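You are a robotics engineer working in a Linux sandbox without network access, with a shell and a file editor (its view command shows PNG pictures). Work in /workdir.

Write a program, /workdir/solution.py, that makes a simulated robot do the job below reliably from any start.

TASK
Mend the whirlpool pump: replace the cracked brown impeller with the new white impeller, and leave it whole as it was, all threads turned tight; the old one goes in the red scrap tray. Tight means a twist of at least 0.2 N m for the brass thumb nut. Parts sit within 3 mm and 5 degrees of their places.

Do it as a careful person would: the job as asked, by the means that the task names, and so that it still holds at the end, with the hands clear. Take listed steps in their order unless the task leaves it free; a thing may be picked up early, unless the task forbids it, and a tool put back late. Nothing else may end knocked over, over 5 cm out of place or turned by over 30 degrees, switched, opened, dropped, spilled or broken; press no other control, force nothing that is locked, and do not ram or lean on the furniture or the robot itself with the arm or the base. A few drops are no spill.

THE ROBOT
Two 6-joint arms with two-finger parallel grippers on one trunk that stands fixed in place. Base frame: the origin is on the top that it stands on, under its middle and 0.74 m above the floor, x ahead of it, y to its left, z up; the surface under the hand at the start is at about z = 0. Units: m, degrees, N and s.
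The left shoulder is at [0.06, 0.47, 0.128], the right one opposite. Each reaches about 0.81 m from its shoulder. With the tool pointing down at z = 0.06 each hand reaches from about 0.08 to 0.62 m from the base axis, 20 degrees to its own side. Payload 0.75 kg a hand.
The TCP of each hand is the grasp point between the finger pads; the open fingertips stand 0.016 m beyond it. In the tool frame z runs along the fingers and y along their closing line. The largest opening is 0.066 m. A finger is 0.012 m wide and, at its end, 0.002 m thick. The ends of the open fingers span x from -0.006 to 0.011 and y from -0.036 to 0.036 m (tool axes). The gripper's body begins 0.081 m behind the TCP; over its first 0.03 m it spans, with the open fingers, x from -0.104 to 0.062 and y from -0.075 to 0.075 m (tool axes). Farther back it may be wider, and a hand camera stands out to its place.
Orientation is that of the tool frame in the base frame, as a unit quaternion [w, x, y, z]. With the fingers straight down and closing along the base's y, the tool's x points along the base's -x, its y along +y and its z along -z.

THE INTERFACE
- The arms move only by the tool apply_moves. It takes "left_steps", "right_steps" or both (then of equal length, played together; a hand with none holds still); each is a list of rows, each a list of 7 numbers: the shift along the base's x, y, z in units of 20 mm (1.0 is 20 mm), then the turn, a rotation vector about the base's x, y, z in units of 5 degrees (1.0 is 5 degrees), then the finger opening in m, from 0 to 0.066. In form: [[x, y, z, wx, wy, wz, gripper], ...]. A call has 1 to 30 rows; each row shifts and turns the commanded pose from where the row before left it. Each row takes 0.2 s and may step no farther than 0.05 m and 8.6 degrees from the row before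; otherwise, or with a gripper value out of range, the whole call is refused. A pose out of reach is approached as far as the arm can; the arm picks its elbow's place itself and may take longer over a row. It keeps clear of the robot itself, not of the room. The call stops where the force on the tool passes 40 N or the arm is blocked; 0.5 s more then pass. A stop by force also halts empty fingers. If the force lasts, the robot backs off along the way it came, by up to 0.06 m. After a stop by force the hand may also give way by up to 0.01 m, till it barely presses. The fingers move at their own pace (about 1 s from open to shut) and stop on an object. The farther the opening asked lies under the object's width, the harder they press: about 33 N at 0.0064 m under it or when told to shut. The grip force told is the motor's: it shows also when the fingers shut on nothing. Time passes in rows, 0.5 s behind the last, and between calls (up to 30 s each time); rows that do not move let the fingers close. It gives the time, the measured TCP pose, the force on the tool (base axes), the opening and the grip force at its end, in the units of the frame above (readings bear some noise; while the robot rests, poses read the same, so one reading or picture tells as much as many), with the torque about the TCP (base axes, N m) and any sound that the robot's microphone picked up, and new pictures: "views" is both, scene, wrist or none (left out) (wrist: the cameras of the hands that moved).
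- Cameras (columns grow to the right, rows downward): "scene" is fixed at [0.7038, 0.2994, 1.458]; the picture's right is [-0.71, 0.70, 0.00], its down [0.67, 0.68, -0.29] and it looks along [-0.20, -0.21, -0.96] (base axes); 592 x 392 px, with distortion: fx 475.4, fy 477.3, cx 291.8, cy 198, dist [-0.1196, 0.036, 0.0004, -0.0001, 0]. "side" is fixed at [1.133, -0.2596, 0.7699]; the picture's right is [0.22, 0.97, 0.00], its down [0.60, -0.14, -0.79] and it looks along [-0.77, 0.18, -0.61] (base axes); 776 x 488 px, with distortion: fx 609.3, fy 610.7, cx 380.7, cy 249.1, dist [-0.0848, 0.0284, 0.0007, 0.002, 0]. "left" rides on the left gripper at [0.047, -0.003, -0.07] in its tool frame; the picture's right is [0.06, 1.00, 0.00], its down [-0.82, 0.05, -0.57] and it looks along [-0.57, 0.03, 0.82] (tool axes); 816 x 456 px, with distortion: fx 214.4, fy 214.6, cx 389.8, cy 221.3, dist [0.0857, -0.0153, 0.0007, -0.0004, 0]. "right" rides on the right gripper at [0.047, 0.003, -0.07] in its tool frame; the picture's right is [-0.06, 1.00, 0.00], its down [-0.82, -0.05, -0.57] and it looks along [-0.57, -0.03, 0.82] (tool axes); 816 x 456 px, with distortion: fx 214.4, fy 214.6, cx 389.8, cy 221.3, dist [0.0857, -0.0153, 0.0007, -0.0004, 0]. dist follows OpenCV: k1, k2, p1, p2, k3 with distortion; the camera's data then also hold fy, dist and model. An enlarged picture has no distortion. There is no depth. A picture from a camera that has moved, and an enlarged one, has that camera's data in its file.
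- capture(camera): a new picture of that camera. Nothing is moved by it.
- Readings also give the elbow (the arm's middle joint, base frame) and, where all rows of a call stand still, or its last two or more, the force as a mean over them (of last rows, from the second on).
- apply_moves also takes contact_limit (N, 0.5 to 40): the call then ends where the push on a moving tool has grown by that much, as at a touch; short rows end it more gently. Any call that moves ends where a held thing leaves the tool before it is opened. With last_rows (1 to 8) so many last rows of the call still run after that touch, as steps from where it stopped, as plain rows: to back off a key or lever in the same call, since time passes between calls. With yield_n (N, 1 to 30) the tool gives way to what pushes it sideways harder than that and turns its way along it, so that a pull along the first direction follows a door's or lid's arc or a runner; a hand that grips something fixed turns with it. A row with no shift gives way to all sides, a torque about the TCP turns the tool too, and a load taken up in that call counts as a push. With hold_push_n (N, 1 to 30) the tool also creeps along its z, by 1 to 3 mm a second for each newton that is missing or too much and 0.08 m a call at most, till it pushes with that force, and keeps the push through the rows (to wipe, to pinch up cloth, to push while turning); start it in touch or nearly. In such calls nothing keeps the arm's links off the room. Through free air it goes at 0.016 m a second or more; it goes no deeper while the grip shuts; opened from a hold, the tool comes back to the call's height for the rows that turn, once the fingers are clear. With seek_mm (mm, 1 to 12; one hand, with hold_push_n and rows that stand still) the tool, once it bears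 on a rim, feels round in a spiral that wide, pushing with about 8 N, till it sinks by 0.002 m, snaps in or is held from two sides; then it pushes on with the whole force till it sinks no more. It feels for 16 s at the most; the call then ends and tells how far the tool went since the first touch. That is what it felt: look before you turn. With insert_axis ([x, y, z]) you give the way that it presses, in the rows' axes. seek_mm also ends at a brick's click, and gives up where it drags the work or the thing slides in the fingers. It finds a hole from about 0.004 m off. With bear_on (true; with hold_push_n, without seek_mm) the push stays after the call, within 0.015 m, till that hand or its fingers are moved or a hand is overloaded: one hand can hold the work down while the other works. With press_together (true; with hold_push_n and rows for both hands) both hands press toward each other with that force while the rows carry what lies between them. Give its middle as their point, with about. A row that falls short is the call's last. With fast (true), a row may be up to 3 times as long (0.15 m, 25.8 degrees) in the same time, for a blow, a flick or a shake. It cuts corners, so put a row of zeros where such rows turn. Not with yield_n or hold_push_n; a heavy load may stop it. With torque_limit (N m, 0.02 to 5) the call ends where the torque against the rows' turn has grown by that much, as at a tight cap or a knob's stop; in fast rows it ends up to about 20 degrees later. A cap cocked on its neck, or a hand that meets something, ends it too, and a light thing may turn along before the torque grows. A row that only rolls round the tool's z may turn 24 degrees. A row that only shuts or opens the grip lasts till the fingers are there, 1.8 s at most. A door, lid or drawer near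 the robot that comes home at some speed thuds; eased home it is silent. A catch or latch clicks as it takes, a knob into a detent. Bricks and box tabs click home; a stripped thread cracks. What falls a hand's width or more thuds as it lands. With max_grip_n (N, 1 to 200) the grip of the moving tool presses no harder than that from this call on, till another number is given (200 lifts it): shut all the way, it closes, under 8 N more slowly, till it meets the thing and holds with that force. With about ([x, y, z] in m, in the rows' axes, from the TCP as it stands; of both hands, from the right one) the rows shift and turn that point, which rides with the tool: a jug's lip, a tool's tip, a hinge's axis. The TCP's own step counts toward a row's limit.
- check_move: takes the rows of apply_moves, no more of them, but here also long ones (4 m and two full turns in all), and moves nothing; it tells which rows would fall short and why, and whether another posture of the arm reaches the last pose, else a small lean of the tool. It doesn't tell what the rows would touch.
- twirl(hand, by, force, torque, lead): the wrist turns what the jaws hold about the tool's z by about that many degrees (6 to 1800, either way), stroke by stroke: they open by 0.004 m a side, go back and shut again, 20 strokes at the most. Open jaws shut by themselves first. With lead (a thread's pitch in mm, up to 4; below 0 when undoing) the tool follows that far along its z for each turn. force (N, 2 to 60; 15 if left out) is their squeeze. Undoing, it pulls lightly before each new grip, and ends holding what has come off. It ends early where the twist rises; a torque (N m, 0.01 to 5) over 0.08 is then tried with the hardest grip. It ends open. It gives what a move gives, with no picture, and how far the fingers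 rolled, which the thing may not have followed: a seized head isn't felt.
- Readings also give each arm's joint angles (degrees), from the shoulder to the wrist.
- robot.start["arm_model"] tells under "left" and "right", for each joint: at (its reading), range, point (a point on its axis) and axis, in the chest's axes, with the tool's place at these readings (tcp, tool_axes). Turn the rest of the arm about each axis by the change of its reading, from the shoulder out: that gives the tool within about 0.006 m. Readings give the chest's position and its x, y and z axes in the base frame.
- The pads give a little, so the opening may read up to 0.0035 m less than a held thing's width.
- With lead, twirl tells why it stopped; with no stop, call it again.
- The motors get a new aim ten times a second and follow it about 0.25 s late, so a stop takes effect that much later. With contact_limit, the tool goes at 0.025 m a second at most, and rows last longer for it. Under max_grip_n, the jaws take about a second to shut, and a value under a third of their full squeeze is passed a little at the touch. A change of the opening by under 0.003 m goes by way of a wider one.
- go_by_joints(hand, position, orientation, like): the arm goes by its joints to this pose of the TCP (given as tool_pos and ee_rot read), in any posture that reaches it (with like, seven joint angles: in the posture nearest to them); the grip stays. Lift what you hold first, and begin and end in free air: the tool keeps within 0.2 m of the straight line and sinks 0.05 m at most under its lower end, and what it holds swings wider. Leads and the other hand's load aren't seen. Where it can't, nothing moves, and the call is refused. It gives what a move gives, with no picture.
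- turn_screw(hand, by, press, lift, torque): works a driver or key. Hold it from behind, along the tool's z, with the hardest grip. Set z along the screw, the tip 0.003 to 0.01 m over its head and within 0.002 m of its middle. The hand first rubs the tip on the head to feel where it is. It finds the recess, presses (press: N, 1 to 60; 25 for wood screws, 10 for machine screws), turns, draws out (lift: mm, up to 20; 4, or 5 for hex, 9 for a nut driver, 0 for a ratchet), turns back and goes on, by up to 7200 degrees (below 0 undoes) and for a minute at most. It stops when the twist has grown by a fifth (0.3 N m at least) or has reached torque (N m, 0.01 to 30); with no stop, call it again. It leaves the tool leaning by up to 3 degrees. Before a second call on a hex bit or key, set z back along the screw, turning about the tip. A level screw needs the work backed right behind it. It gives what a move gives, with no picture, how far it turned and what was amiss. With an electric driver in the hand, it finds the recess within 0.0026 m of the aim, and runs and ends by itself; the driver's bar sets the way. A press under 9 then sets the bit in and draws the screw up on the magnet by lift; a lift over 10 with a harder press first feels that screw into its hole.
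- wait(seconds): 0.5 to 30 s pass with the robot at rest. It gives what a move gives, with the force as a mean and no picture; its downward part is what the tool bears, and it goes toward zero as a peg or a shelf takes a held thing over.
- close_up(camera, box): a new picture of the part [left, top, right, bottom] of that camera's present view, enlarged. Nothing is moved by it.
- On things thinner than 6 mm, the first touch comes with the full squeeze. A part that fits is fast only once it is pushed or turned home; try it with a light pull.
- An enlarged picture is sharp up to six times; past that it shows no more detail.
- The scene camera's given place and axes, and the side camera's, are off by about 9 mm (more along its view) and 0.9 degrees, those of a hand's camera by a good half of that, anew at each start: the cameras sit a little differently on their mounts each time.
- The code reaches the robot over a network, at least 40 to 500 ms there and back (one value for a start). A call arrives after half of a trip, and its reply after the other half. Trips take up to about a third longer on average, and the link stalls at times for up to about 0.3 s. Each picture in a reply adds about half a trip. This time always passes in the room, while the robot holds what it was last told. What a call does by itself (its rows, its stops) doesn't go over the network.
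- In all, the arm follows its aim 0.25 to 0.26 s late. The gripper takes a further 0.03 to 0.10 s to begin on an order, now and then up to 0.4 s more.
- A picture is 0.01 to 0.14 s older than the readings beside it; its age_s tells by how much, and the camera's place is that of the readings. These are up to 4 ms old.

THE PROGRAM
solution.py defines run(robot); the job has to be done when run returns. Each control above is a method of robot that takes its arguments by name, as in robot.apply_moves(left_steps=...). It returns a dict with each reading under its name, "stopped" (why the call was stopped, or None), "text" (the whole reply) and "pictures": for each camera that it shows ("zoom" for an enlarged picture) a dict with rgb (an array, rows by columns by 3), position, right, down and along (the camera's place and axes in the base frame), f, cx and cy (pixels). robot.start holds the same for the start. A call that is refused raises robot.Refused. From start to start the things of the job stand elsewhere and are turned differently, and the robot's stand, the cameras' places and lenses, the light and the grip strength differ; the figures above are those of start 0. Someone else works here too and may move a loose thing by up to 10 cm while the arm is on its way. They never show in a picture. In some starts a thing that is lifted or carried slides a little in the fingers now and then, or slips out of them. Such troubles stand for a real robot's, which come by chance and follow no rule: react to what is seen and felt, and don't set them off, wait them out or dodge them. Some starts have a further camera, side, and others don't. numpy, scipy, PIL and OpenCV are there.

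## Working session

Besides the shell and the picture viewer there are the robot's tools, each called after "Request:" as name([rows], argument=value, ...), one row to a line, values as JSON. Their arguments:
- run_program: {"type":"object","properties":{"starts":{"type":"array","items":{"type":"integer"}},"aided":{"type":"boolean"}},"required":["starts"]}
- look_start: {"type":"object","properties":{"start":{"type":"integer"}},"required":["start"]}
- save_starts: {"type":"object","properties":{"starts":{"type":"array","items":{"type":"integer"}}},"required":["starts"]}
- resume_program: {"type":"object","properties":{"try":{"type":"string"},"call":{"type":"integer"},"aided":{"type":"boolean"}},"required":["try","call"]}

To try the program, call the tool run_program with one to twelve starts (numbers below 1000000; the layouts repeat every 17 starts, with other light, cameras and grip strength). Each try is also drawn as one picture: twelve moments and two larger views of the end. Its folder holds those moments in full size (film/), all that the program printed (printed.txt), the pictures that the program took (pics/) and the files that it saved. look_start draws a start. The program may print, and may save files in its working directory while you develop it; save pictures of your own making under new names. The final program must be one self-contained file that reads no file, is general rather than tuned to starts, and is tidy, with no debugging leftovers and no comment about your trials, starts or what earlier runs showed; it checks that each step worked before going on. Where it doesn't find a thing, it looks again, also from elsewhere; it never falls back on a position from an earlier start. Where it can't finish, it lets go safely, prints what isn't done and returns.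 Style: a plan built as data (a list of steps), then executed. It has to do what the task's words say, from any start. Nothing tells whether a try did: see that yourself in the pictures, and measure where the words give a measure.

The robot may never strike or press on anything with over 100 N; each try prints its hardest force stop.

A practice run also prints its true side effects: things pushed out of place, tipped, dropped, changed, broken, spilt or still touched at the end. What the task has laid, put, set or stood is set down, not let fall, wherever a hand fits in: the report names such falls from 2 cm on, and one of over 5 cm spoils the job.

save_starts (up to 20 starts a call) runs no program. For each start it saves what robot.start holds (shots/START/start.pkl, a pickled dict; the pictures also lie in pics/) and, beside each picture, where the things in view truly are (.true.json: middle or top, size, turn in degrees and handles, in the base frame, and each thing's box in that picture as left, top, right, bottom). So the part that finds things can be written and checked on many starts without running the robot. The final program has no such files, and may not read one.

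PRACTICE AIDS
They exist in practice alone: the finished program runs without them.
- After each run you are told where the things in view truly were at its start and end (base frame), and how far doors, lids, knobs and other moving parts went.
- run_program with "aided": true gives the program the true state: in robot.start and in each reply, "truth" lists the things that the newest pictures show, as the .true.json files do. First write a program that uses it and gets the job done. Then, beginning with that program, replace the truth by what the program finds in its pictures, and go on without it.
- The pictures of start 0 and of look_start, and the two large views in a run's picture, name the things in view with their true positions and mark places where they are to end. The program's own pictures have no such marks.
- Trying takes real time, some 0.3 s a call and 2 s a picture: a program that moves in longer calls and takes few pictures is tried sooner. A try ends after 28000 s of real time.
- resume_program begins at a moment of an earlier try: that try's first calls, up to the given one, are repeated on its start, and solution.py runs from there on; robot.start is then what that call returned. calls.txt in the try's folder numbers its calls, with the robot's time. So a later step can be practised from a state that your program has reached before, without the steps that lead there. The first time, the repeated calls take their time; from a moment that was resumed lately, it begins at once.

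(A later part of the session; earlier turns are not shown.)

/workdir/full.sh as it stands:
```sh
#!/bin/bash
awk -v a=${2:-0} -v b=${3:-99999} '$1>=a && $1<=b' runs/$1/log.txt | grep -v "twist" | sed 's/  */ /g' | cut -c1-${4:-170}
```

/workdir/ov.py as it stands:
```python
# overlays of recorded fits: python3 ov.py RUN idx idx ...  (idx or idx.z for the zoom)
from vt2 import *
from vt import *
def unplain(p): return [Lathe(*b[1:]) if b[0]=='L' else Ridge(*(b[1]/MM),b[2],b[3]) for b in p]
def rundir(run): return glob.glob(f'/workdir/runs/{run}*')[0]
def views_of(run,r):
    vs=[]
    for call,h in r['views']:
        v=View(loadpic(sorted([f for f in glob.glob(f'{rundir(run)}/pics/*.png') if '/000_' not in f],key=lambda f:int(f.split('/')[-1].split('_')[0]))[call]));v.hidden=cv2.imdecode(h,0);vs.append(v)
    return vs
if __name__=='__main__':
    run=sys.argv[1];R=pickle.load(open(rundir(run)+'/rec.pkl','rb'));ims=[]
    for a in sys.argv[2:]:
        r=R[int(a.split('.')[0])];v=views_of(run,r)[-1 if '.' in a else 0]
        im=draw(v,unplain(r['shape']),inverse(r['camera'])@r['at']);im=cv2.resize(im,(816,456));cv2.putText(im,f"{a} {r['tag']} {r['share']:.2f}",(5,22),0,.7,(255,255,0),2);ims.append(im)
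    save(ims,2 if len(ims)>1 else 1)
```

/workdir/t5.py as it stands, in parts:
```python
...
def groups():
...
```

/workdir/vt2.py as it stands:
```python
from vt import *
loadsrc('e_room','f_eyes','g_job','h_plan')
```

Request:
run_program(starts=[141,154,143,157], aided=true)

```text
start 141: the program ran to its end; ended at 4766 s after 1083 calls; force stops 0; side effects: none; picture: runs/027_start141/film.png
truly, at the start (base frame, m): pump motor middle [0.379, 0.065, 0.081], turned 125.0 degrees; pump cover middle [0.38, 0.065, 0.167], turned 125.0 degrees; new white impeller middle [0.515, -0.139, 0.02], turned -85.0 degrees; brass thumb nut middle [0.315, 0.021, 0.16], turned 125.0 degrees; brass thumb nut middle [0.443, 0.02, 0.16], turned 125.0 degrees; brass thumb nut middle [0.36, 0.141, 0.16], turned 125.0 degrees; cracked brown impeller middle [0.379, 0.065, 0.155], turned 125.0 degrees; scrap top [0.049, 0.231, 0.004], turned 141.0 degrees; pump leaflet middle [0.403, -0.331, 0.133], turned 136.0 degrees; red scrap tray middle [0.049, 0.231, 0.015], turned 141.0 degrees; green spares tray middle [0.516, -0.177, 0.007], turned 135.0 degrees
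truly, at the end (base frame, m): pump motor middle [0.38, 0.065, 0.081], turned 125.0 degrees; pump cover middle [-0.176, 0.204, 0.032], turned 55.0 degrees; new white impeller middle [0.515, -0.139, 0.02], turned -85.0 degrees; brass thumb nut middle [0.269, 0.27, 0.019], turned 121.0 degrees; brass thumb nut middle [0.174, -0.061, 0.019], turned 70.0 degrees; brass thumb nut middle [0.151, 0.091, 0.019], turned -127.0 degrees; cracked brown impeller middle [0.061, 0.246, 0.02], turned 80.0 degrees; scrap top [0.049, 0.231, 0.004], turned 141.0 degrees; yellow t-shirt middle [0.277, -0.573, 0.034]; pump leaflet middle [0.403, -0.331, 0.133], turned 136.0 degrees
find the pump and the things round it
unscrew the first nut and lay it aside
unscrew the second nut and lay it aside
unscrew the third nut and lay it aside
lift the cover off and lay it aside
pull the brown impeller off and put it in the red tray
push the white impeller onto the shaft
   (call 366, t 646.6)
  no arm can take the white impeller
   (call 485, t 1163.7)
   (call 511, t 1276.0)
  the white impeller is nowhere to be seen
   (call 631, t 2057.2)
   (call 657, t 2180.7)
  the white impeller is nowhere to be seen
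   (call 768, t 2937.8)
   (call 795, t 3059.6)
  the white impeller is nowhere to be seen
   (call 916, t 3815.7)
   (call 943, t 3927.5)
  the white impeller is nowhere to be seen
   (call 1058, t 4658.7)
   (call 1076, t 4738.1)
  the left arm was stopped in row 8 (right hand): the arm was blocked (hand on the other arm); the commanded pose is now the measured one
Not done: push the white impeller onto the shaft; put the cover back; screw the first nut on tight; screw the second nut on tight; screw the third nut on tight; take the hands away
sim 4765.8 real 6517 cpu 3639

start 154: the simulator could not run this start; take another

start 143: the program ran to its end; ended at 1553 s after 784 calls; force stops 0; side effects: none; picture: runs/027_start143/film.png
truly, at the start (base frame, m): pump motor middle [0.32, 0.042, 0.081], turned 97.0 degrees; pump cover middle [0.32, 0.042, 0.167], turned 97.0 degrees; new white impeller middle [0.488, -0.08, 0.016], turned -160.0 degrees; brass thumb nut middle [0.242, 0.032, 0.16], turned 97.0 degrees; brass thumb nut middle [0.355, -0.028, 0.16], turned 97.0 degrees; brass thumb nut middle [0.337, 0.118, 0.16], turned 97.0 degrees; cracked brown impeller middle [0.32, 0.042, 0.155], turned 97.0 degrees; scrap top [0.089, 0.145, 0.004], turned 129.0 degrees; red scrap tray middle [0.089, 0.145, 0.015], turned 129.0 degrees; green spares tray middle [0.535, -0.271, 0.007], turned 127.0 degrees; pump leaflet middle [0.373, -0.451, 0.133], turned 131.0 degrees
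truly, at the end (base frame, m): pump motor middle [0.32, 0.04, 0.081], turned 95.0 degrees; pump cover middle [0.32, 0.039, 0.167], turned 95.0 degrees; new white impeller middle [0.32, 0.04, 0.155], turned -144.0 degrees; brass thumb nut middle [0.242, 0.033, 0.16], turned -22.0 degrees; brass thumb nut middle [0.353, -0.03, 0.16], turned 123.0 degrees; brass thumb nut middle [0.339, 0.116, 0.16], turned 0.0 degrees; cracked brown impeller middle [0.105, 0.154, 0.02], turned 33.0 degrees; scrap top [0.089, 0.145, 0.004], turned 129.0 degrees; pump leaflet middle [0.373, -0.451, 0.133], turned 131.0 degrees; yellow t-shirt middle [0.277, -0.644, 0.034]
find the pump and the things round it
unscrew the first nut and lay it aside
unscrew the second nut and lay it aside
unscrew the third nut and lay it aside
lift the cover off and lay it aside
pull the brown impeller off and put it in the red tray
   (call 299, t 666.8)
  the fingers did not close on the brown impeller
push the white impeller onto the shaft
put the cover back
screw the first nut on tight
screw the second nut on tight
screw the third nut on tight
   (call 661, t 1320.3)
  the third nut is not where it should be
take the hands away
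The pump is mended.
sim 1552.4 real 1699 cpu 208

start 157: the program ran to its end; ended at 1550 s after 742 calls; force stops 0; side effects: none; picture: runs/027_start157/film.png
truly, at the start (base frame, m): pump motor middle [0.166, 0.075, 0.081], turned -94.0 degrees; pump cover middle [0.166, 0.075, 0.167], turned -94.0 degrees; new white impeller middle [0.192, 0.267, 0.02], turned -64.0 degrees; brass thumb nut middle [0.244, 0.07, 0.16], turned -94.0 degrees; brass thumb nut middle [0.144, 0.15, 0.16], turned -94.0 degrees; brass thumb nut middle [0.135, 0.004, 0.16], turned -94.0 degrees; cracked brown impeller middle [0.166, 0.075, 0.155], turned -94.0 degrees; scrap top [0.208, -0.276, 0.004], turned -77.0 degrees; pump leaflet middle [0.395, 0.332, 0.133], turned -88.0 degrees; green spares tray middle [0.195, 0.293, 0.007], turned -88.0 degrees; red scrap tray middle [0.208, -0.276, 0.015], turned -77.0 degrees; red t-shirt middle [0.62, -0.381, 0.034]
truly, at the end (base frame, m): pump motor middle [0.172, 0.079, 0.081], turned -92.0 degrees; pump cover middle [0.172, 0.079, 0.167], turned -92.0 degrees; new white impeller middle [0.172, 0.079, 0.155], turned -88.0 degrees; brass thumb nut middle [0.25, 0.076, 0.16], turned 91.0 degrees; brass thumb nut middle [0.147, 0.153, 0.16], turned -63.0 degrees; brass thumb nut middle [0.142, 0.007, 0.16], turned -138.0 degrees; cracked brown impeller middle [0.206, -0.275, 0.02], turned -117.0 degrees; scrap top [0.209, -0.274, 0.004], turned -77.0 degrees; pump leaflet middle [0.395, 0.332, 0.133], turned -88.0 degrees; green spares tray middle [0.195, 0.293, 0.007], turned -88.0 degrees; red scrap tray middle [0.209, -0.274, 0.015], turned -77.0 degrees; yellow t-shirt middle [0.61, 0.401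, 0.034]; red t-shirt middle [0.62, -0.381, 0.034]
find the pump and the things round it
unscrew the first nut and lay it aside
unscrew the second nut and lay it aside
unscrew the third nut and lay it aside
lift the cover off and lay it aside
pull the brown impeller off and put it in the red tray
push the white impeller onto the shaft
put the cover back
screw the first nut on tight
screw the second nut on tight
screw the third nut on tight
take the hands away
The pump is mended.
sim 1549.8 real 1676 cpu 207
```

```bash
cd /workdir; grep pattern runs/027_start141/log.txt | head -12; ./full.sh 027_start141 360 400 200
```

```text
   4   12.9  pattern dark 4 0.94 [397.5 70.0 135.0] y0.0 ax(0.0,0.0)
   4   12.9  pattern red 3 1.00 [80.0 236.7 0.0] y140.0 ax(0.0,0.0)
   4   12.9  pattern paper 4 0.95 [418.3 -324.2 0.0] y135.6 ax(0.0,0.0)
   4   12.9  pattern pale 2 1.00 [534.4 -128.9 0.0] y0.0 ax(0.0,0.0)
   6   22.1  pattern dark 4 0.78 [365.0 70.0 135.0] y0.0 ax(0.0,0.0)
  10   33.5  pattern dark 4 0.94 [397.8 70.2 132.7] y0.0 ax(0.0,0.0)
  10   33.5  pattern red 3 1.00 [63.3 243.3 0.0] y140.0 ax(0.0,0.0)
  10   33.5  pattern paper 4 0.95 [401.4 -319.4 0.0] y135.0 ax(0.0,0.0)
  10   33.5  pattern pale 2 0.98 [513.9 -124.3 0.0] y0.0 ax(0.0,0.0)
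 352  627.3  pattern red 3 0.83 [51.7 249.2 0.0] y144.5 ax(0.0,0.0)
 366  646.6  pattern red 3 0.87 [43.8 229.6 0.0] y146.9 ax(0.0,0.0)
 360 638.6 >l 1 p[52.1 250.5 37.5] y-94 l0 lag[0.3 1.1 8.9] [-0.1 0.8 -0.2] w22.7 g34 F[-1.1, -2.2, 5.3] T-0.05 
 361 639.4 >l 1 p[52.4 249.9 35.2] y-94 l0 lag[0.6 0.5 9.6] [-0.2 0.9 -0.2] w22.7 g33 F[0.7, 1.8, 13.0] T0.03 
 361 639.4 LET_GO left
 362 640.8 >l 2 p[52.3 250.3 33.8] y-94 l0 lag[0.5 1.3 8.3] [-0.3 0.9 -0.2] w43.5 g0 F[0.0, -1.3, 4.6] T-0.05 
 363 642.4 >l 5 p[51.7 254.4 72.7] y-94 l-1 lag[-0.1 5.4 2.2] [ 0.6 1.2 -0.3] w43.5 g0 F[-0.9, -1.6, -6.7] T0.03 
 364 642.4 TRUTH nut 269 270 19 y121 t0 | impe 61 246 20 y80 t0
 364 642.4 #83 imp 0.76 [56.4 247.2 4.7] y83.5 ax(0.3,0.8)
 364 642.4 SEE_TRAY 
 365 646.6 >l 7 p[51.8 247.3 173.0] y-92 l-0 lag[0.3 3.1 3.0] [ 0.5 0.9 -0.2] w43.5 g0 F[0.1, 2.5, -4.7] T-0.02 
 366 646.6 TRUTH impe 515 -139 20 y-85 t0
 366 646.6 pattern red 3 0.87 [43.8 229.6 0.0] y146.9 ax(0.0,0.0)
 366 646.6 SLIP_ON white impeller 0.026 0.004 20 0.0014
 366 646.6 PICK white impeller
 366 646.6 = best_grip (inf )
 366 646.6 !!TROUBLE no arm can take the white impeller
 366 646.6 RECOVER
 367 648.2 >l 1 p[51.8 247.1 173.3] y-92 l-0 lag[0.3 2.9 3.3] [ 0.5 0.9 -0.2] w58.6 g0 F[-0.4, 1.6, -5.4] T-0.01 
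 368 649.8 >l 5 p[51.5 246.2 216.3] y-92 l-1 lag[-0.0 2.0 1.3] [ 0.9 0.9 -0. ] w58.6 g0 F[1.4, -1.2, -5.6] T0.01 
 368 649.8 SLIP_ON white impeller 0.026 0.004 20 0.0014
 368 649.8 PICK white impeller
 368 649.8 LOCATE white impeller
 368 649.8 INSPECT white impeller 
 369 655.2 >l 16 p[299.8 469.9 333.6] y-0 l14 lag[1.4 0.1 1.8] [-0.8 0.7 -0.5] w58.6 g0 F[1.4, -0.7, -5.5] T-0.03 
 370 661.8 >r 23 p[7.3 -222.3 124.9] y-258 l0 lag[-0.8 -3.1 7.9] [ 0. 1.1 -0.1] w45.1 g0 F[-0.3, 0.6, 4.2] T-0.04 
 372 661.8 = calibrate 0.8912
 374 671.6 >r 32 p[492.9 -142.1 163.6] y38 l9 lag[-1.5 -2.9 -4.7] [0.1 1.4 0.2] w66.2 g0 F[8.8, 7.0, 4.0] T0.04 
 375 671.6 TRUTH tray 516 -177 7 y135 t0
 375 671.6 #84 imp 0.00 [438.1 -200.2 -0.8] y-0.0 ax(-0.0,-0.0)
 375 671.6 CHANGES
 375 671.6 WITHDRAW
 376 680.5 >r 19 p[299.3 -472.2 337.8] y0 l15 lag[1.1 -2.0 6.0] [0.9 0.2 0.3] w66.2 g0 F[6.5, 0.6, 5.5] T-0.03 
 377 680.5 INSPECT white impeller 
 378 687.6 >l 21 p[300.7 54.4 300.7] y-61 l20 lag[0.8 2.7 2.1] [-0.1 0.9 -0.5] w65.9 g0 F[-7.1, 11.5, -9.6] T0.03 
 379 687.6 #85 imp 0.39 [305.2 -72.6 174.1] y29.9 ax(18.1,15.9)
 380 687.6 #86 imp 0.00 [288.6 86.4 14.2] y0.0 ax(15.4,-15.4)
 380 687.6 INSPECT white impeller 
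 381 698.2 >l 5 p[358.2 134.1 294.8] y-49 l19 lag[1.8 -2.1 -3.8] [ 0.5 1.5 -0.5] w65.9 g0 F[10.6, -10.7, 7.9] T0.01 
 382 698.2 #87 imp 0.34 [364.6 88.8 176.4] y-4.8 ax(-10.8,17.4)
 383 698.2 #88 imp 0.37 [329.7 160.0 14.3] y-2.4 ax(-0.1,-24.9)
 383 698.2 INSPECT white impeller 
 384 709.0 >l 5 p[278.4 99.7 307.5] y-60 l10 lag[0.6 1.1 2.0] [-0.3 0.7 -0.2] w65.9 g0 F[-7.1, 11.1, -9.3] T-0.02 
 385 709.0 #89 imp 0.36 [351.3 83.6 178.4] y29.4 ax(-20.3,10.4)
 386 709.0 #90 imp 0.00 [204.6 157.1 14.2] y-0.0 ax(22.0,0.0)
 386 709.0 INSPECT white impeller 
 387 719.9 >l 7 p[178.4 95.8 171.6] y-73 l-1 lag[0.9 1.8 1.6] [ 0.5 1. -0.1] w65.9 g0 F[2.8, -10.2, 3.6] T0.02 
 388 719.9 #91 imp 0.19 [94.9 179.8 14.4] y0.7 ax(15.7,-15.5)
 388 719.9 INSPECT white impeller 
 389 728.0 >l 18 p[-87.1 163.7 173.6] y-116 l-0 lag[2.1 3.3 3.6] [0.6 0.8 0.1] w65.9 g0 F[3.8, 7.8, -4.2] T-0.06 
 390 728.0 #92 imp 0.31 [-163.9 186.8 14.6] y30.3 ax(-0.1,22.3)
 390 728.0 INSPECT white impeller 
 392 741.1 >l 26 p[300.0 471.0 335.1] y-0 l14 lag[1.6 1.2 3.3] [-0.7 0.6 -0.3] w65.9 g0 F[0.3, 1.2, -5.5] T-0.06 
 393 748.7 >r 25 p[491.6 -144.2 168.0] y37 l9 lag[-2.8 -5.0 -0.3] [0.4 1.4 0.1] w66.2 g0 F[-12.7, -9.0, -3.1] T-0.01 
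 394 748.7 #93 imp 0.00 [436.5 -201.7 -0.8] y-0.0 ax(-0.0,-0.0)
 394 748.7 INSPECT white impeller 
 395 754.6 >r 5 p[386.5 -121.6 161.9] y47 l-1 lag[-0.8 -1.0 -8.1] [-0.3 1.8 0.1] w66.2 g0 F[11.9, 14.0, 0.8] T0.01 
 396 754.6 #94 imp 0.39 [355.2 -200.4 -3.7] y12.7 ax(4.8,1.5)
 396 754.6 INSPECT white impeller 
 397 762.0 >r 11 p[571.1 -168.9 152.1] y31 l29 lag[-3.4 -3.5 2.4] [0.4 0.9 0.6] w66.2 g0 F[-0.2, -0.9, 4.6] T0.03 
 398 762.0 #95 imp 0.00 [568.2 -200.0 -0.8] y-0.0 ax(-0.0,-0.0)
 398 762.0 INSPECT white impeller 
 399 768.9 >r 11 p[473.1 -68.5 137.5] y62 l28 lag[-2.2 -3.4 -12.2] [-0.7 2.3 0.6] w66.2 g0 F[12.4, 11.7, 0.7] T0.06 
 400 768.9 #96 imp 0.32 [446.8 78.2 17.3] y29.8 ax(-16.9,-3.5)
 400 768.9 INSPECT white impeller 
```

View /workdir/runs/027_start141/film.png

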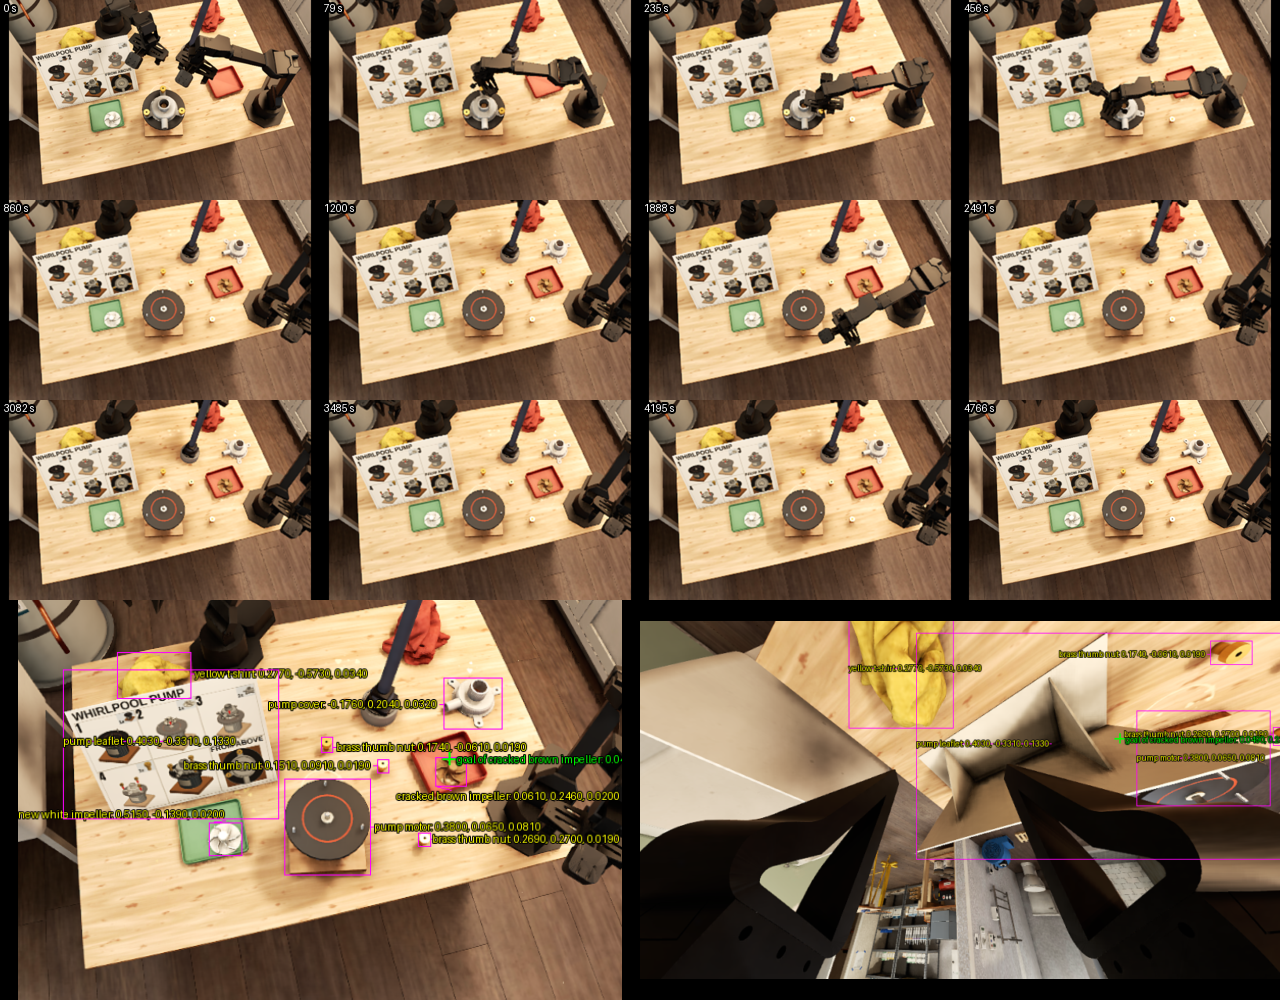

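```bash
cd /workdir; export OMP_NUM_THREADS=1; python3 ov.py 027_start141 84 93 95 96; ./full.sh 027_start141 1050 1090 220 | grep -v TRUTH; grep -n "TROUBLE" runs/027_start141/log.txt | cut -c1-200
```

```text
1052 4634.0 >r 42 p[256.4 -643.1 172.6] y-41 l1 lag[-1.2 4.5 2.6] [-0.7 -0.1 0.4] w66.2 g0 F[0.5, 0.9, 5.0] T-0.04 
1053 4634.0 #346 imp 0.33 [304.0 -630.3 13.8] y2.0 ax(0.0,-31.5)
1053 4634.0 INSPECT white impeller 
1054 4641.4 >r 10 p[300.1 -468.1 327.6] y-0 l14 lag[1.9 2.1 -4.2] [-0.3 0.7 -0. ] w66.2 g0 F[1.4, 0.1, -4.5] T0.02 
1055 4648.4 >l 24 p[0.1 129.5 163.9] y-128 l-1 lag[9.5 -2.5 -6.1] [ 0.7 -0.8 2.9] w65.9 g0 F[2.0, 9.4, -4.0] T-0.01 
1056 4648.4 #347 imp 0.24 [63.7 181.2 14.0] y31.2 ax(23.7,-0.3)
1056 4648.4 INSPECT white impeller 
1057 4658.7 >l 17 p[266.4 387.9 165.9] y-18 l-1 lag[7.8 -6.0 -4.1] [1.2 0.6 2.6] w65.9 g0 F[7.7, -3.0, 2.2] T-0.02 
1058 4658.7 #348 imp 0.16 [179.1 456.9 13.9] y-0.6 ax(0.4,24.4)
1058 4658.7 INSPECT white impeller 
1058 4658.7 !!TROUBLE the left arm finds no free way
1058 4658.7 INSPECT white impeller 
1059 4668.1 >l 13 p[1.1 257.3 164.8] y-105 l-1 lag[8.7 -3.7 -5.2] [ 1.1 -1.1 3.2] w65.9 g0 F[0.2, 0.7, -2.1] T-0.02 
1060 4668.1 #349 imp 0.86 [55.7 252.4 0.0] y24.7 ax(-1.0,-0.4)
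1060 4668.1 INSPECT white impeller 
1061 4678.0 >l 19 p[308.2 463.6 324.7] y3 l14 lag[9.8 -6.2 -7.1] [-0.2 1.7 2.9] w65.9 g0 F[0.8, -0.8, -6.4] T-0.02 
1062 4686.4 >r 27 p[-136.2 -249.8 170.6] y-227 l-0 lag[3.2 0.8 0.6] [ 0.1 -0.7 0.4] w66.2 g0 F[6.1, -5.0, -1.7] T0.03 
1063 4686.4 #350 imp 0.13 [-60.9 -339.7 14.5] y1.1 ax(-0.3,23.8)
1063 4686.4 INSPECT white impeller 
1064 4694.6 >r 12 p[-147.6 -33.9 166.4] y-244 l-0 lag[-9.6 -44.2 -3.6] [-0.1 -0.6 3.9] w66.2 g0 F[6.1, -12.7, -4.0] T0.03 
1065 4694.6 #351 imp 0.34 [-219.6 -6.1 12.6] y35.7 ax(16.7,7.6)
1065 4694.6 INSPECT white impeller 
1066 4701.1 >r 6 p[-147.9 -33.4 166.5] y-244 l-0 lag[-28.3 -118.3 5.0] [-18.5 -8.1 8.1] w66.2 g0 F[4.3, -9.0, -2.5] T-0.04 
1067 4701.1 #352 imp 0.76 [-199.6 188.6 16.1] y29.2 ax(0.1,-22.9)
1067 4701.1 INSPECT white impeller 
1069 4707.2 >r 31 p[-148.1 -33.4 166.5] y-244 l-0 lag[-446.3 436.8 -165.3] [-15.9 9.2 115.4] w66.2 g0 F[1.8, -3.1, -1.5] T-0.02 
1070 4715.2 >l 27 p[-128.3 260.1 164.6] y-131 l-2 lag[11.2 -2.0 -5.4] [ 0.8 -1.7 2.9] w65.9 g0 F[5.3, 5.8, -2.7] T0.01 
1071 4715.2 #353 imp 0.30 [-152.5 220.7 14.3] y-0.2 ax(-15.3,-15.4)
1071 4715.2 INSPECT white impeller 
1072 4723.8 >l 16 p[-152.2 60.8 146.8] y-116 l28 lag[75.0 114.4 -2.9] [ 1.7 -0.3 2.3] w65.9 g0 F[10.6, 18.3, -2.2] T-0.13 
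1073 4723.8 #354 imp 0.52 [-256.3 -198.5 18.7] y0.4 ax(-18.0,-21.8)
1073 4723.8 INSPECT white impeller 
1074 4730.3 >l 7 p[-148.9 59.1 150.4] y-115 l27 lag[103.0 33.3 -17.9] [-15. 8.8 10.7] w65.9 g0 F[9.0, 13.2, -6.7] T-0.00 
1075 4730.3 #355 imp 0.35 [-210.1 6.4 12.3] y0.5 ax(-20.3,-3.9)
1075 4730.3 INSPECT white impeller 
1076 4738.1 >l 9 p[-185.9 66.1 173.4] y-113 l10 lag[0.0 0.0 0.0] [0. 0. 0.] w65.9 g0 F[-7.0, -11.7, 3.8] T-0.06 stopped in row 8 (right hand): the arm was blocked (hand on the other arm); the commanded 
1076 4738.1 !!TROUBLE the left arm was stopped in row 8 (right hand): the arm was blocked (hand on the other arm); the commanded pose is now the measured one
1076 4738.1 RECOVER
1077 4738.9 >l 1 p[-185.5 66.1 172.5] y-113 l10 lag[0.4 0.0 -0.9] [-0.2 0. 0. ] w65.9 g0 F[-8.0, -12.2, 3.7] T-0.04 
1078 4740.5 >l 5 p[-185.5 66.3 212.8] y-114 l10 lag[0.4 0.2 -5.6] [ 0.2 0.1 -0.2] w65.9 g0 F[-0.2, 0.3, -5.9] T-0.03 
1078 4740.5 GIVE_UP
1078 4740.5 WITHDRAW
1080 4752.6 >l 28 p[301.7 470.5 338.1] y-0 l16 lag[3.3 0.7 6.3] [-0.6 -0.5 -0.3] w65.9 g0 F[0.5, 0.8, -5.4] T-0.02 
1081 4756.4 >l 4 p[301.8 470.7 339.2] y-0 l16 lag[3.4 0.9 7.4] [-0.6 -0.8 -0.3] w65.9 g0 F[1.8, 1.6, -3.4] T-0.02 
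1083 4765.8 >r 31 p[233.3 -506.0 335.5] y15 l15 lag[-64.9 -35.8 3.7] [-2.8 -0.5 15.3] w66.2 g0 F[-2.9, 1.4, -6.9] T-0.00 
494: 366  646.6   !!TROUBLE no arm can take the white impeller
646: 485 1163.7     !!TROUBLE the left arm finds no free way
685: 511 1276.0    !!TROUBLE the white impeller is nowhere to be seen
828: 631 2057.2     !!TROUBLE the left arm finds no free way
867: 657 2180.7    !!TROUBLE the white impeller is nowhere to be seen
997: 768 2937.8     !!TROUBLE the left arm finds no free way
1036: 795 3059.6    !!TROUBLE the white impeller is nowhere to be seen
1179: 916 3815.7     !!TROUBLE the left arm finds no free way
1218: 943 3927.5    !!TROUBLE the white impeller is nowhere to be seen
1353:1058 4658.7     !!TROUBLE the left arm finds no free way
1379:1076 4738.1     !!TROUBLE the left arm was stopped in row 8 (right hand): the arm was blocked (hand on the other arm); the commanded pose is now the measured one
```

View /workdir/pics/a.png

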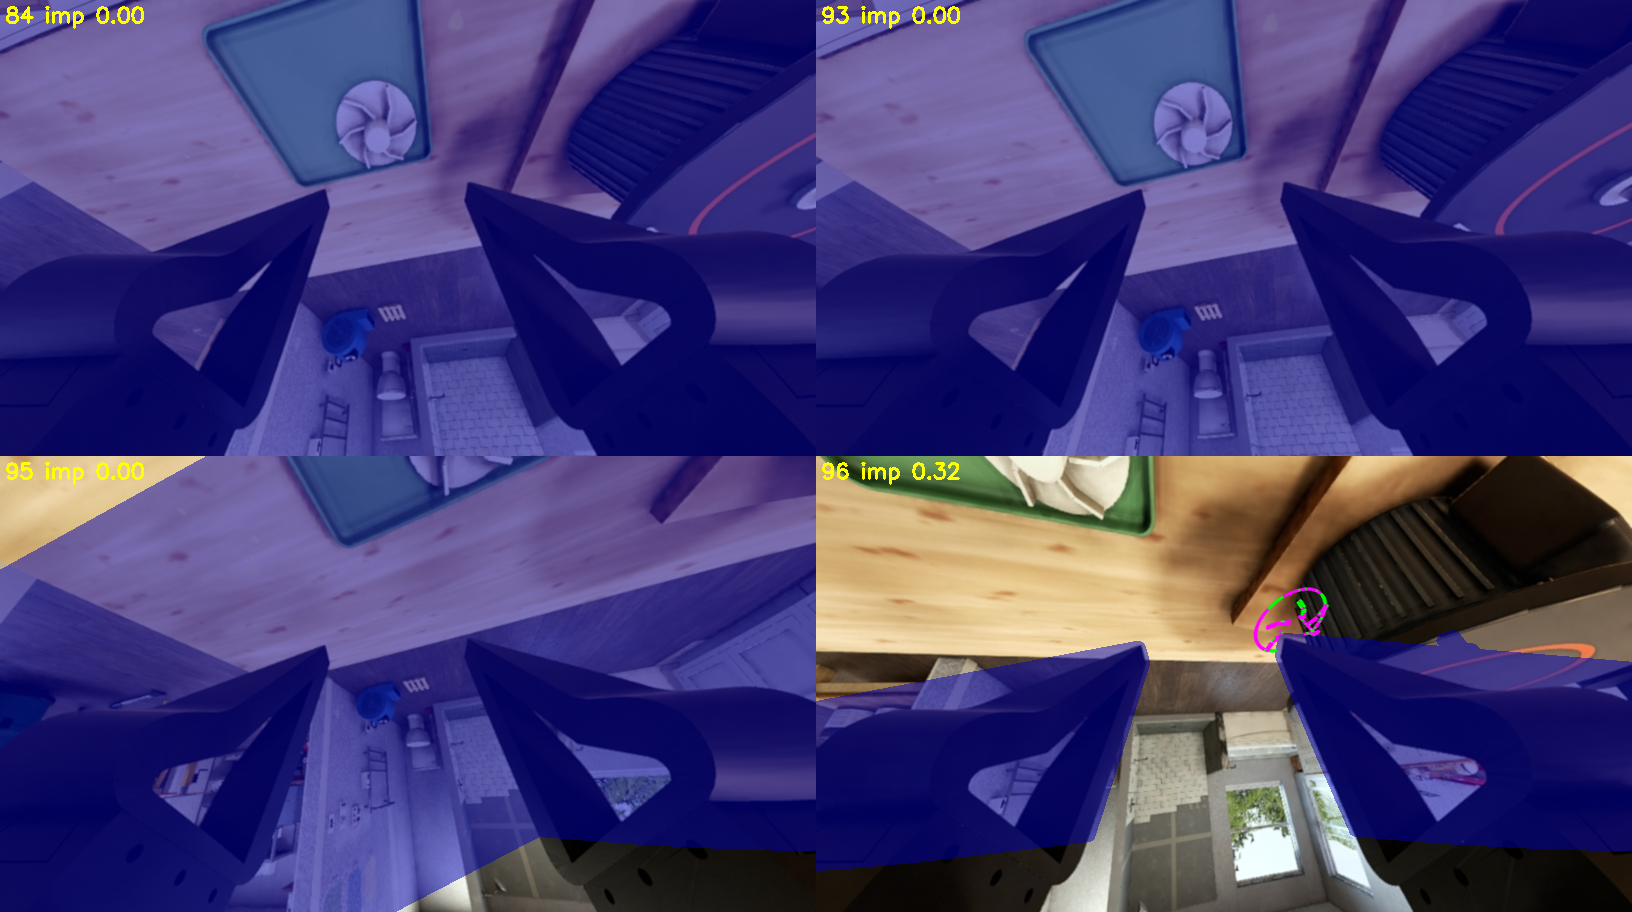

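```bash
cd /workdir; sed -n 1062,1070p runs/027_start141/calls.txt | cut -c1-400; python3 - <<'E'
import pickle
s=pickle.load(open('shots/5/start.pkl','rb'));m=s['arm_model']['right']
for k in m: print(k,m[k])
E
grep -l check_move exp/*.py; grep -h "lag\[" runs/02[237]_*/log.txt | python3 -c "
import sys,re
import numpy as np
for l in sys.stdin:
    m=re.search(r'p\[(\S+) (\S+) (\S+)\].*lag\[(\S+) (\S+) (\S+)\]',l);v=np.array(m.groups(),float)
    if np.hypot(*v[3:5])>16: print(' '.join(l.split())[:150])
" | head -60
```

```text
1062 4686.4 s apply_moves
1063 4686.5 s capture
1064 4694.6 s apply_moves
1065 4694.6 s capture
1066 4701.1 s apply_moves
1067 4701.2 s capture
1068 4706.4 s apply_moves
1069 4707.2 s apply_moves
1070 4715.2 s apply_moves
at [60.64, 21.53, 0.0, 45.78, -0.03, 113.63, 60.38]
range [[-175.0, 175.0], [-104.0, 70.0], [0.0, 0.0], [2.0, 178.0], [-175.0, 175.0], [-105.0, 126.0], [-175.0, 175.0]]
point [[0.06, -0.47, -0.048], [0.06, -0.47, 0.0], [0.06, -0.47, 0.0], [0.1411, -0.3258, 0.2573], [0.2316, -0.165, 0.3344], [0.2769, -0.0846, 0.373], [0.2761, -0.0861, 0.2682]]
axis [[0.0, 0.0, 1.0], [-0.8715, 0.4903, 0.0], [0.0, 0.0, 0.0], [-0.8715, 0.4903, 0.0], [0.4524, 0.8041, 0.3857], [-0.8714, 0.4905, -0.0005], [-0.0076, -0.0145, -0.9999]]
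slides [False, False, False, False, False, False, False]
tcp [0.2754, -0.0874, 0.1733]
tool_axes [[-1.0, -0.0035, 0.0068], [-0.0036, 0.9999, -0.0145], [-0.0068, -0.0145, -0.9999]]
491 1200.2 >r 12 p[-149.6 -37.6 171.2] y-244 l-0 lag[-11.6 -47.9 1.2] [-0.9 1. 3.7] w66.2 g0 F[5.8, -13.7, -3.4] T0.01
493 1206.2 >r 6 p[-149.7 -37.1 171.4] y-244 l-0 lag[-30.1 -122.0 9.9] [-19.3 -6.6 8.3] w66.2 g0 F[3.7, -9.2, -1.3] T-0.03
495 1211.7 >r 29 p[-149.7 -37.1 171.0] y-244 l-0 lag[-447.9 433.1 -160.8] [-14.8 11. 115.4] w66.2 g0 F[-1.8, 6.3, 3.4] T-0.02
498 1228.6 >l 16 p[-188.0 60.3 163.5] y-125 l30 lag[39.2 113.9 13.8] [-1.1 -0.9 -6.2] w65.9 g0 F[7.7, 26.2, 0.7] T-0.75
500 1234.1 >l 4 p[-188.9 59.8 163.1] y-125 l30 lag[63.0 34.0 -5.2] [-17.5 10.6 0.9] w65.9 g0 F[6.0, 22.4, 2.4] T-0.75
502 1240.2 >l 5 p[-195.8 66.4 167.9] y-125 l25 lag[73.8 -65.7 -2.1] [-19.5 15.9 10.8] w65.9 g0 F[13.3, 25.3, 2.7] T-0.55
517 1299.0 >r 38 p[-149.7 -37.3 168.5] y-244 l-1 lag[-644.1 101.9 0.2] [-11.4 3.8 78.6] w66.2 g0 F[-0.7, 0.4, 0.4] T0.03
519 1330.0 >r 29 p[-149.8 -37.4 168.7] y-244 l-1 lag[-448.0 432.8 -163.1] [-15.5 11. 115.3] w66.2 g0 F[0.2, 0.7, -0.6] T0.01
532 1378.6 >r 38 p[-149.8 -37.4 168.8] y-244 l-1 lag[-644.2 101.8 0.5] [-11.2 3.7 78.6] w66.2 g0 F[0.9, -0.3, -0.7] T-0.00
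535 1410.3 >r 34 p[-149.8 -37.4 168.9] y-244 l-1 lag[-537.1 83.2 -1.1] [-0.8 1.1 69.2] w66.2 g0 F[-0.3, -0.3, 0.0] T0.03
538 1442.1 >r 44 p[-149.8 -37.4 168.9] y-244 l-1 lag[-724.3 128.0 19.2] [-32.2 10.7 83.4] w66.2 g0 F[0.3, 0.2, 0.0] T0.04
541 1473.8 >r 40 p[-149.8 -37.4 168.9] y-244 l-1 lag[-625.1 27.7 19.2] [-32. 1.7 53.6] w66.2 g0 F[-0.7, 0.4, 0.3] T-0.02
544 1497.5 >r 42 p[-149.8 -37.4 168.9] y-244 l-1 lag[-668.2 214.7 -1.1] [-0.6 1.3 90.6] w66.2 g0 F[0.0, 0.0, 0.0] T0.00
546 1528.4 >r 30 p[-149.8 -37.4 168.9] y-244 l-1 lag[-488.3 23.6 -118.0] [-32.2 3.3 59. ] w66.2 g0 F[0.5, 0.0, 0.5] T0.01
550 1568.3 >r 51 p[-149.8 -37.4 168.9] y-244 l-1 lag[-557.4 169.0 7.4] [ -1.2 -25.8 -125.8] w66.2 g0 F[-0.3, 0.3, 0.3] T0.02
553 1600.0 >r 46 p[-149.8 -37.4 168.9] y-244 l-1 lag[-743.6 235.4 7.4] [-21.4 9.7 94.7] w66.2 g0 F[-0.3, -0.1, -0.4] T-0.00
556 1631.8 >r 50 p[-149.8 -37.4 168.9] y-244 l-1 lag[-667.7 293.6 7.4] [ 4.1 -27.9 -147.4] w66.2 g0 F[-0.5, -0.4, -1.1] T0.01
559 1664.1 >r 34 p[-141.7 -20.4 96.5] y-224 l-5 lag[-393.1 99.6 -73.5] [-5.4 -1.1 15.2] w66.2 g0 F[0.0, 0.5, 4.1] T-0.03
637 2097.7 >r 12 p[-148.0 -34.3 166.2] y-244 l-0 lag[-10.0 -44.6 -3.8] [-0.2 -0.3 3.7] w66.2 g0 F[5.9, -12.3, -4.0] T0.03
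639 2104.7 >r 6 p[-148.3 -33.8 166.3] y-244 l-0 lag[-28.7 -118.7 4.8] [-18.8 -7.8 8. ] w66.2 g0 F[4.5, -8.1, -1.6] T0.02
641 2110.8 >r 29 p[-148.4 -33.7 166.3] y-244 l-0 lag[-446.6 436.5 -165.5] [-15.6 9.5 115.3] w66.2 g0 F[3.1, -7.3, -1.2] T0.04
644 2128.8 >l 16 p[-176.8 76.7 147.5] y-124 l28 lag[50.4 130.3 -2.2] [ 0.5 -2.2 -5. ] w65.9 g0 F[7.8, 26.9, -2.3] T-1.13
646 2135.4 >l 7 p[-177.3 75.9 147.2] y-124 l28 lag[74.6 50.1 -21.1] [-16.1 9. 2.1] w65.9 g0 F[5.6, 23.0, -1.1] T-1.03
648 2142.5 >l 7 p[-177.5 75.6 147.4] y-124 l28 lag[92.1 -56.5 -22.6] [-23.1 16.6 11.5] w65.9 g0 F[4.4, 21.3, -0.7] T-1.06
650 2155.8 >l 13 p[-121.2 375.4 173.0] y-150 l1 lag[19.5 -18.5 3.0] [-1.1 0.2 9.5] w65.9 g0 F[-6.6, -4.7, 0.0] T0.03
652 2163.8 >l 8 p[-247.4 248.4 170.2] y-139 l1 lag[22.9 -14.7 0.2] [-1.2 -0.5 8.8] w65.9 g0 F[8.8, 5.8, -3.9] T0.01
654 2172.5 >l 11 p[-337.2 28.0 159.0] y-126 l20 lag[21.4 -15.8 -2.5] [1.4 1.1 8.8] w65.9 g0 F[10.7, 12.1, -2.9] T-0.03
656 2180.7 >l 5 p[-357.3 132.0 155.6] y-135 l10 lag[18.9 -18.2 -12.7] [ 0.7 -0.5 9. ] w65.9 g0 F[-9.8, -8.6, -1.7] T-0.02
658 2184.7 >l 1 p[-356.4 132.5 156.6] y-135 l9 lag[19.8 -17.7 -11.7] [ 0.8 -0.6 9. ] w65.9 g0 F[-4.7, -4.3, -2.7] T0.03
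659 2186.3 >l 5 p[-355.5 133.5 211.2] y-135 l10 lag[20.7 -16.7 -2.1] [0.1 0.2 8.8] w65.9 g0 F[14.7, 11.0, -7.6] T-0.01
661 2200.1 >l 33 p[319.9 451.3 332.2] y8 l15 lag[21.5 -18.5 0.4] [-1.1 0.2 8.4] w65.9 g0 F[1.1, -0.1, -6.7] T-0.01
663 2204.0 >r 38 p[-148.0 -33.2 164.4] y-244 l-1 lag[-642.4 106.0 -3.9] [-11.2 2.5 78.7] w66.2 g0 F[0.2, -0.9, 0.5] T0.00
666 2235.7 >r 31 p[-147.9 -33.1 164.1] y-244 l-1 lag[-446.1 437.1 -167.7] [-15.9 9.7 115.4] w66.2 g0 F[0.1, 1.3, -0.5] T0.03
669 2240.5 >r 38 p[-147.9 -33.1 164.1] y-244 l-1 lag[-642.3 106.1 -4.2] [-11.2 2.5 78.7] w66.2 g0 F[0.1, -0.8, -0.8] T0.05
672 2272.3 >r 34 p[-148.0 -32.9 163.8] y-244 l-1 lag[-535.3 87.7 -6.2] [-0.7 -0. 69.4] w66.2 g0 F[0.5, 0.4, 0.3] T0.01
675 2304.0 >r 43 p[-148.0 -32.9 163.8] y-244 l-1 lag[-722.5 132.5 14.1] [-32.2 9.5 83.4] w66.2 g0 F[0.1, 0.8, 1.2] T0.01
678 2335.7 >r 40 p[-148.0 -32.9 163.8] y-244 l-1 lag[-623.3 32.2 14.1] [-31.8 0.6 53.4] w66.2 g0 F[1.3, -0.1, 0.3] T0.02
681 2356.1 >r 42 p[-148.0 -32.9 163.7] y-244 l-1 lag[-666.4 219.2 -6.3] [-0.7 0.1 90.6] w66.2 g0 F[0.3, 0.6, -0.7] T0.01
683 2387.0 >r 30 p[-148.0 -32.9 163.7] y-244 l-1 lag[-486.5 28.1 -123.2] [-32. 2.2 58.8] w66.2 g0 F[0.0, -0.2, 0.0] T0.02
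687 2427.9 >r 52 p[-147.9 -33.2 163.8] y-244 l-1 lag[-555.5 173.2 2.3] [ 0.1 -25.7 -126.3] w66.2 g0 F[6.0, -11.4, -3.3] T0.05
690 2459.7 >r 46 p[-148.2 -32.6 163.4] y-244 l-1 lag[-742.0 240.2 1.9] [-21.7 8.8 94.4] w66.2 g0 F[0.5, -2.2, -0.6] T0.05
693 2491.4 >r 50 p[-148.0 -32.9 162.9] y-244 l-1 lag[-665.9 298.1 1.4] [ 5.3 -27.8 -147.8] w66.2 g0 F[0.7, 0.3, -0.3] T-0.00
696 2523.8 >r 34 p[-139.9 -15.8 91.1] y-225 l-5 lag[-391.3 104.2 -78.9] [-4.8 -1.7 14.7] w66.2 g0 F[0.0, -2.7, 3.7] T-0.05
699 2568.8 >l 20 p[513.0 135.2 167.9] y-27 l10 lag[18.9 -15.1 -0.4] [-0.2 0.3 9.2] w65.9 g0 F[-17.3, 13.2, -7.8] T-0.02
701 2582.0 >l 19 p[321.8 452.1 336.2] y9 l16 lag[23.4 -17.7 4.4] [-1.2 -0.2 8.7] w65.9 g0 F[7.4, -0.5, 5.8] T0.02
733 2770.3 >l 13 p[403.8 248.3 171.4] y-23 l0 lag[15.6 -14.7 1.4] [ 1.3 -0.5 9.1] w65.9 g0 F[-8.5, 7.0, -1.8] T-0.03
735 2780.0 >l 11 p[318.5 452.4 331.1] y9 l15 lag[20.1 -17.4 -0.7] [-0.9 0.4 8.8] w65.9 g0 F[1.6, -0.9, -5.5] T0.02
765 2926.9 >l 24 p[10.5 118.4 170.7] y-122 l1 lag[19.9 -13.6 0.7] [-0.8 0. 8.9] w65.9 g0 F[1.2, 10.3, -4.3] T0.05
767 2937.8 >l 17 p[277.8 376.4 173.7] y-13 l1 lag[19.2 -17.5 3.7] [ 1.2 -1. 8.4] w65.9 g0 F[7.6, -3.5, 0.3] T0.03
769 2948.4 >l 13 p[12.0 244.3 173.9] y-99 l1 lag[19.6 -16.7 3.9] [-0.8 -1.1 9.1] w65.9 g0 F[-1.3, -8.4, 2.3] T-0.01
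771 2959.0 >l 19 p[319.1 453.0 331.7] y9 l15 lag[20.7 -16.8 -0.1] [-1. 0.4 8.8] w65.9 g0 F[1.3, -1.3, -6.5] T0.02
774 2976.4 >r 12 p[-148.1 -33.8 166.8] y-244 l-0 lag[-10.1 -44.1 -3.2] [-0.2 -0.4 3.2] w66.2 g0 F[6.9, -14.2, -4.7] T-0.02
776 2983.4 >r 6 p[-148.5 -33.3 166.9] y-244 l-0 lag[-28.9 -118.2 5.4] [-18.7 -7.8 7.5] w66.2 g0 F[4.2, -7.6, -2.5] T-0.01
779 2989.8 >r 31 p[-148.6 -32.7 166.6] y-244 l-0 lag[-446.8 437.5 -165.2] [-15.7 9.4 114.7] w66.2 g0 F[3.5, -5.7, -1.6] T-0.00
780 2998.5 >l 27 p[-117.2 249.6 173.5] y-125 l0 lag[22.3 -12.5 3.5] [-0.8 -1. 8.9] w65.9 g0 F[5.7, 5.5, -2.3] T-0.04
782 3006.7 >l 16 p[-133.8 56.9 155.6] y-109 l30 lag[93.4 110.5 5.9] [1.6 3.1 9.6] w65.9 g0 F[7.1, 10.6, -2.5] T0.18
784 3012.4 >l 8 p[-128.7 53.7 155.9] y-108 l30 lag[123.2 27.9 -12.4] [-17.5 9.3 18. ] w65.9 g0 F[7.3, 8.0, -2.7] T0.31
786 3019.5 >l 9 p[-128.2 53.0 156.3] y-108 l30 lag[141.4 -79.1 -13.7] [-25.5 15.3 27.2] w65.9 g0 F[8.1, 9.6, -3.2] T0.24
801 3082.4 >r 38 p[-147.7 -32.6 164.6] y-244 l-1 lag[-642.1 106.6 -3.7] [-11.2 2.4 78.3] w66.2 g0 F[1.0, -0.1, -0.1] T-0.01
804 3114.2 >r 31 p[-147.9 -32.6 164.5] y-244 l-1 lag[-446.1 437.6 -167.3] [-15.8 9.6 115. ] w66.2 g0 F[0.0, -0.3, -0.1] T0.04Exception ignored on flushing sys.stdout:
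BrokenPipeError: [Errno 32] Broken pipe
```

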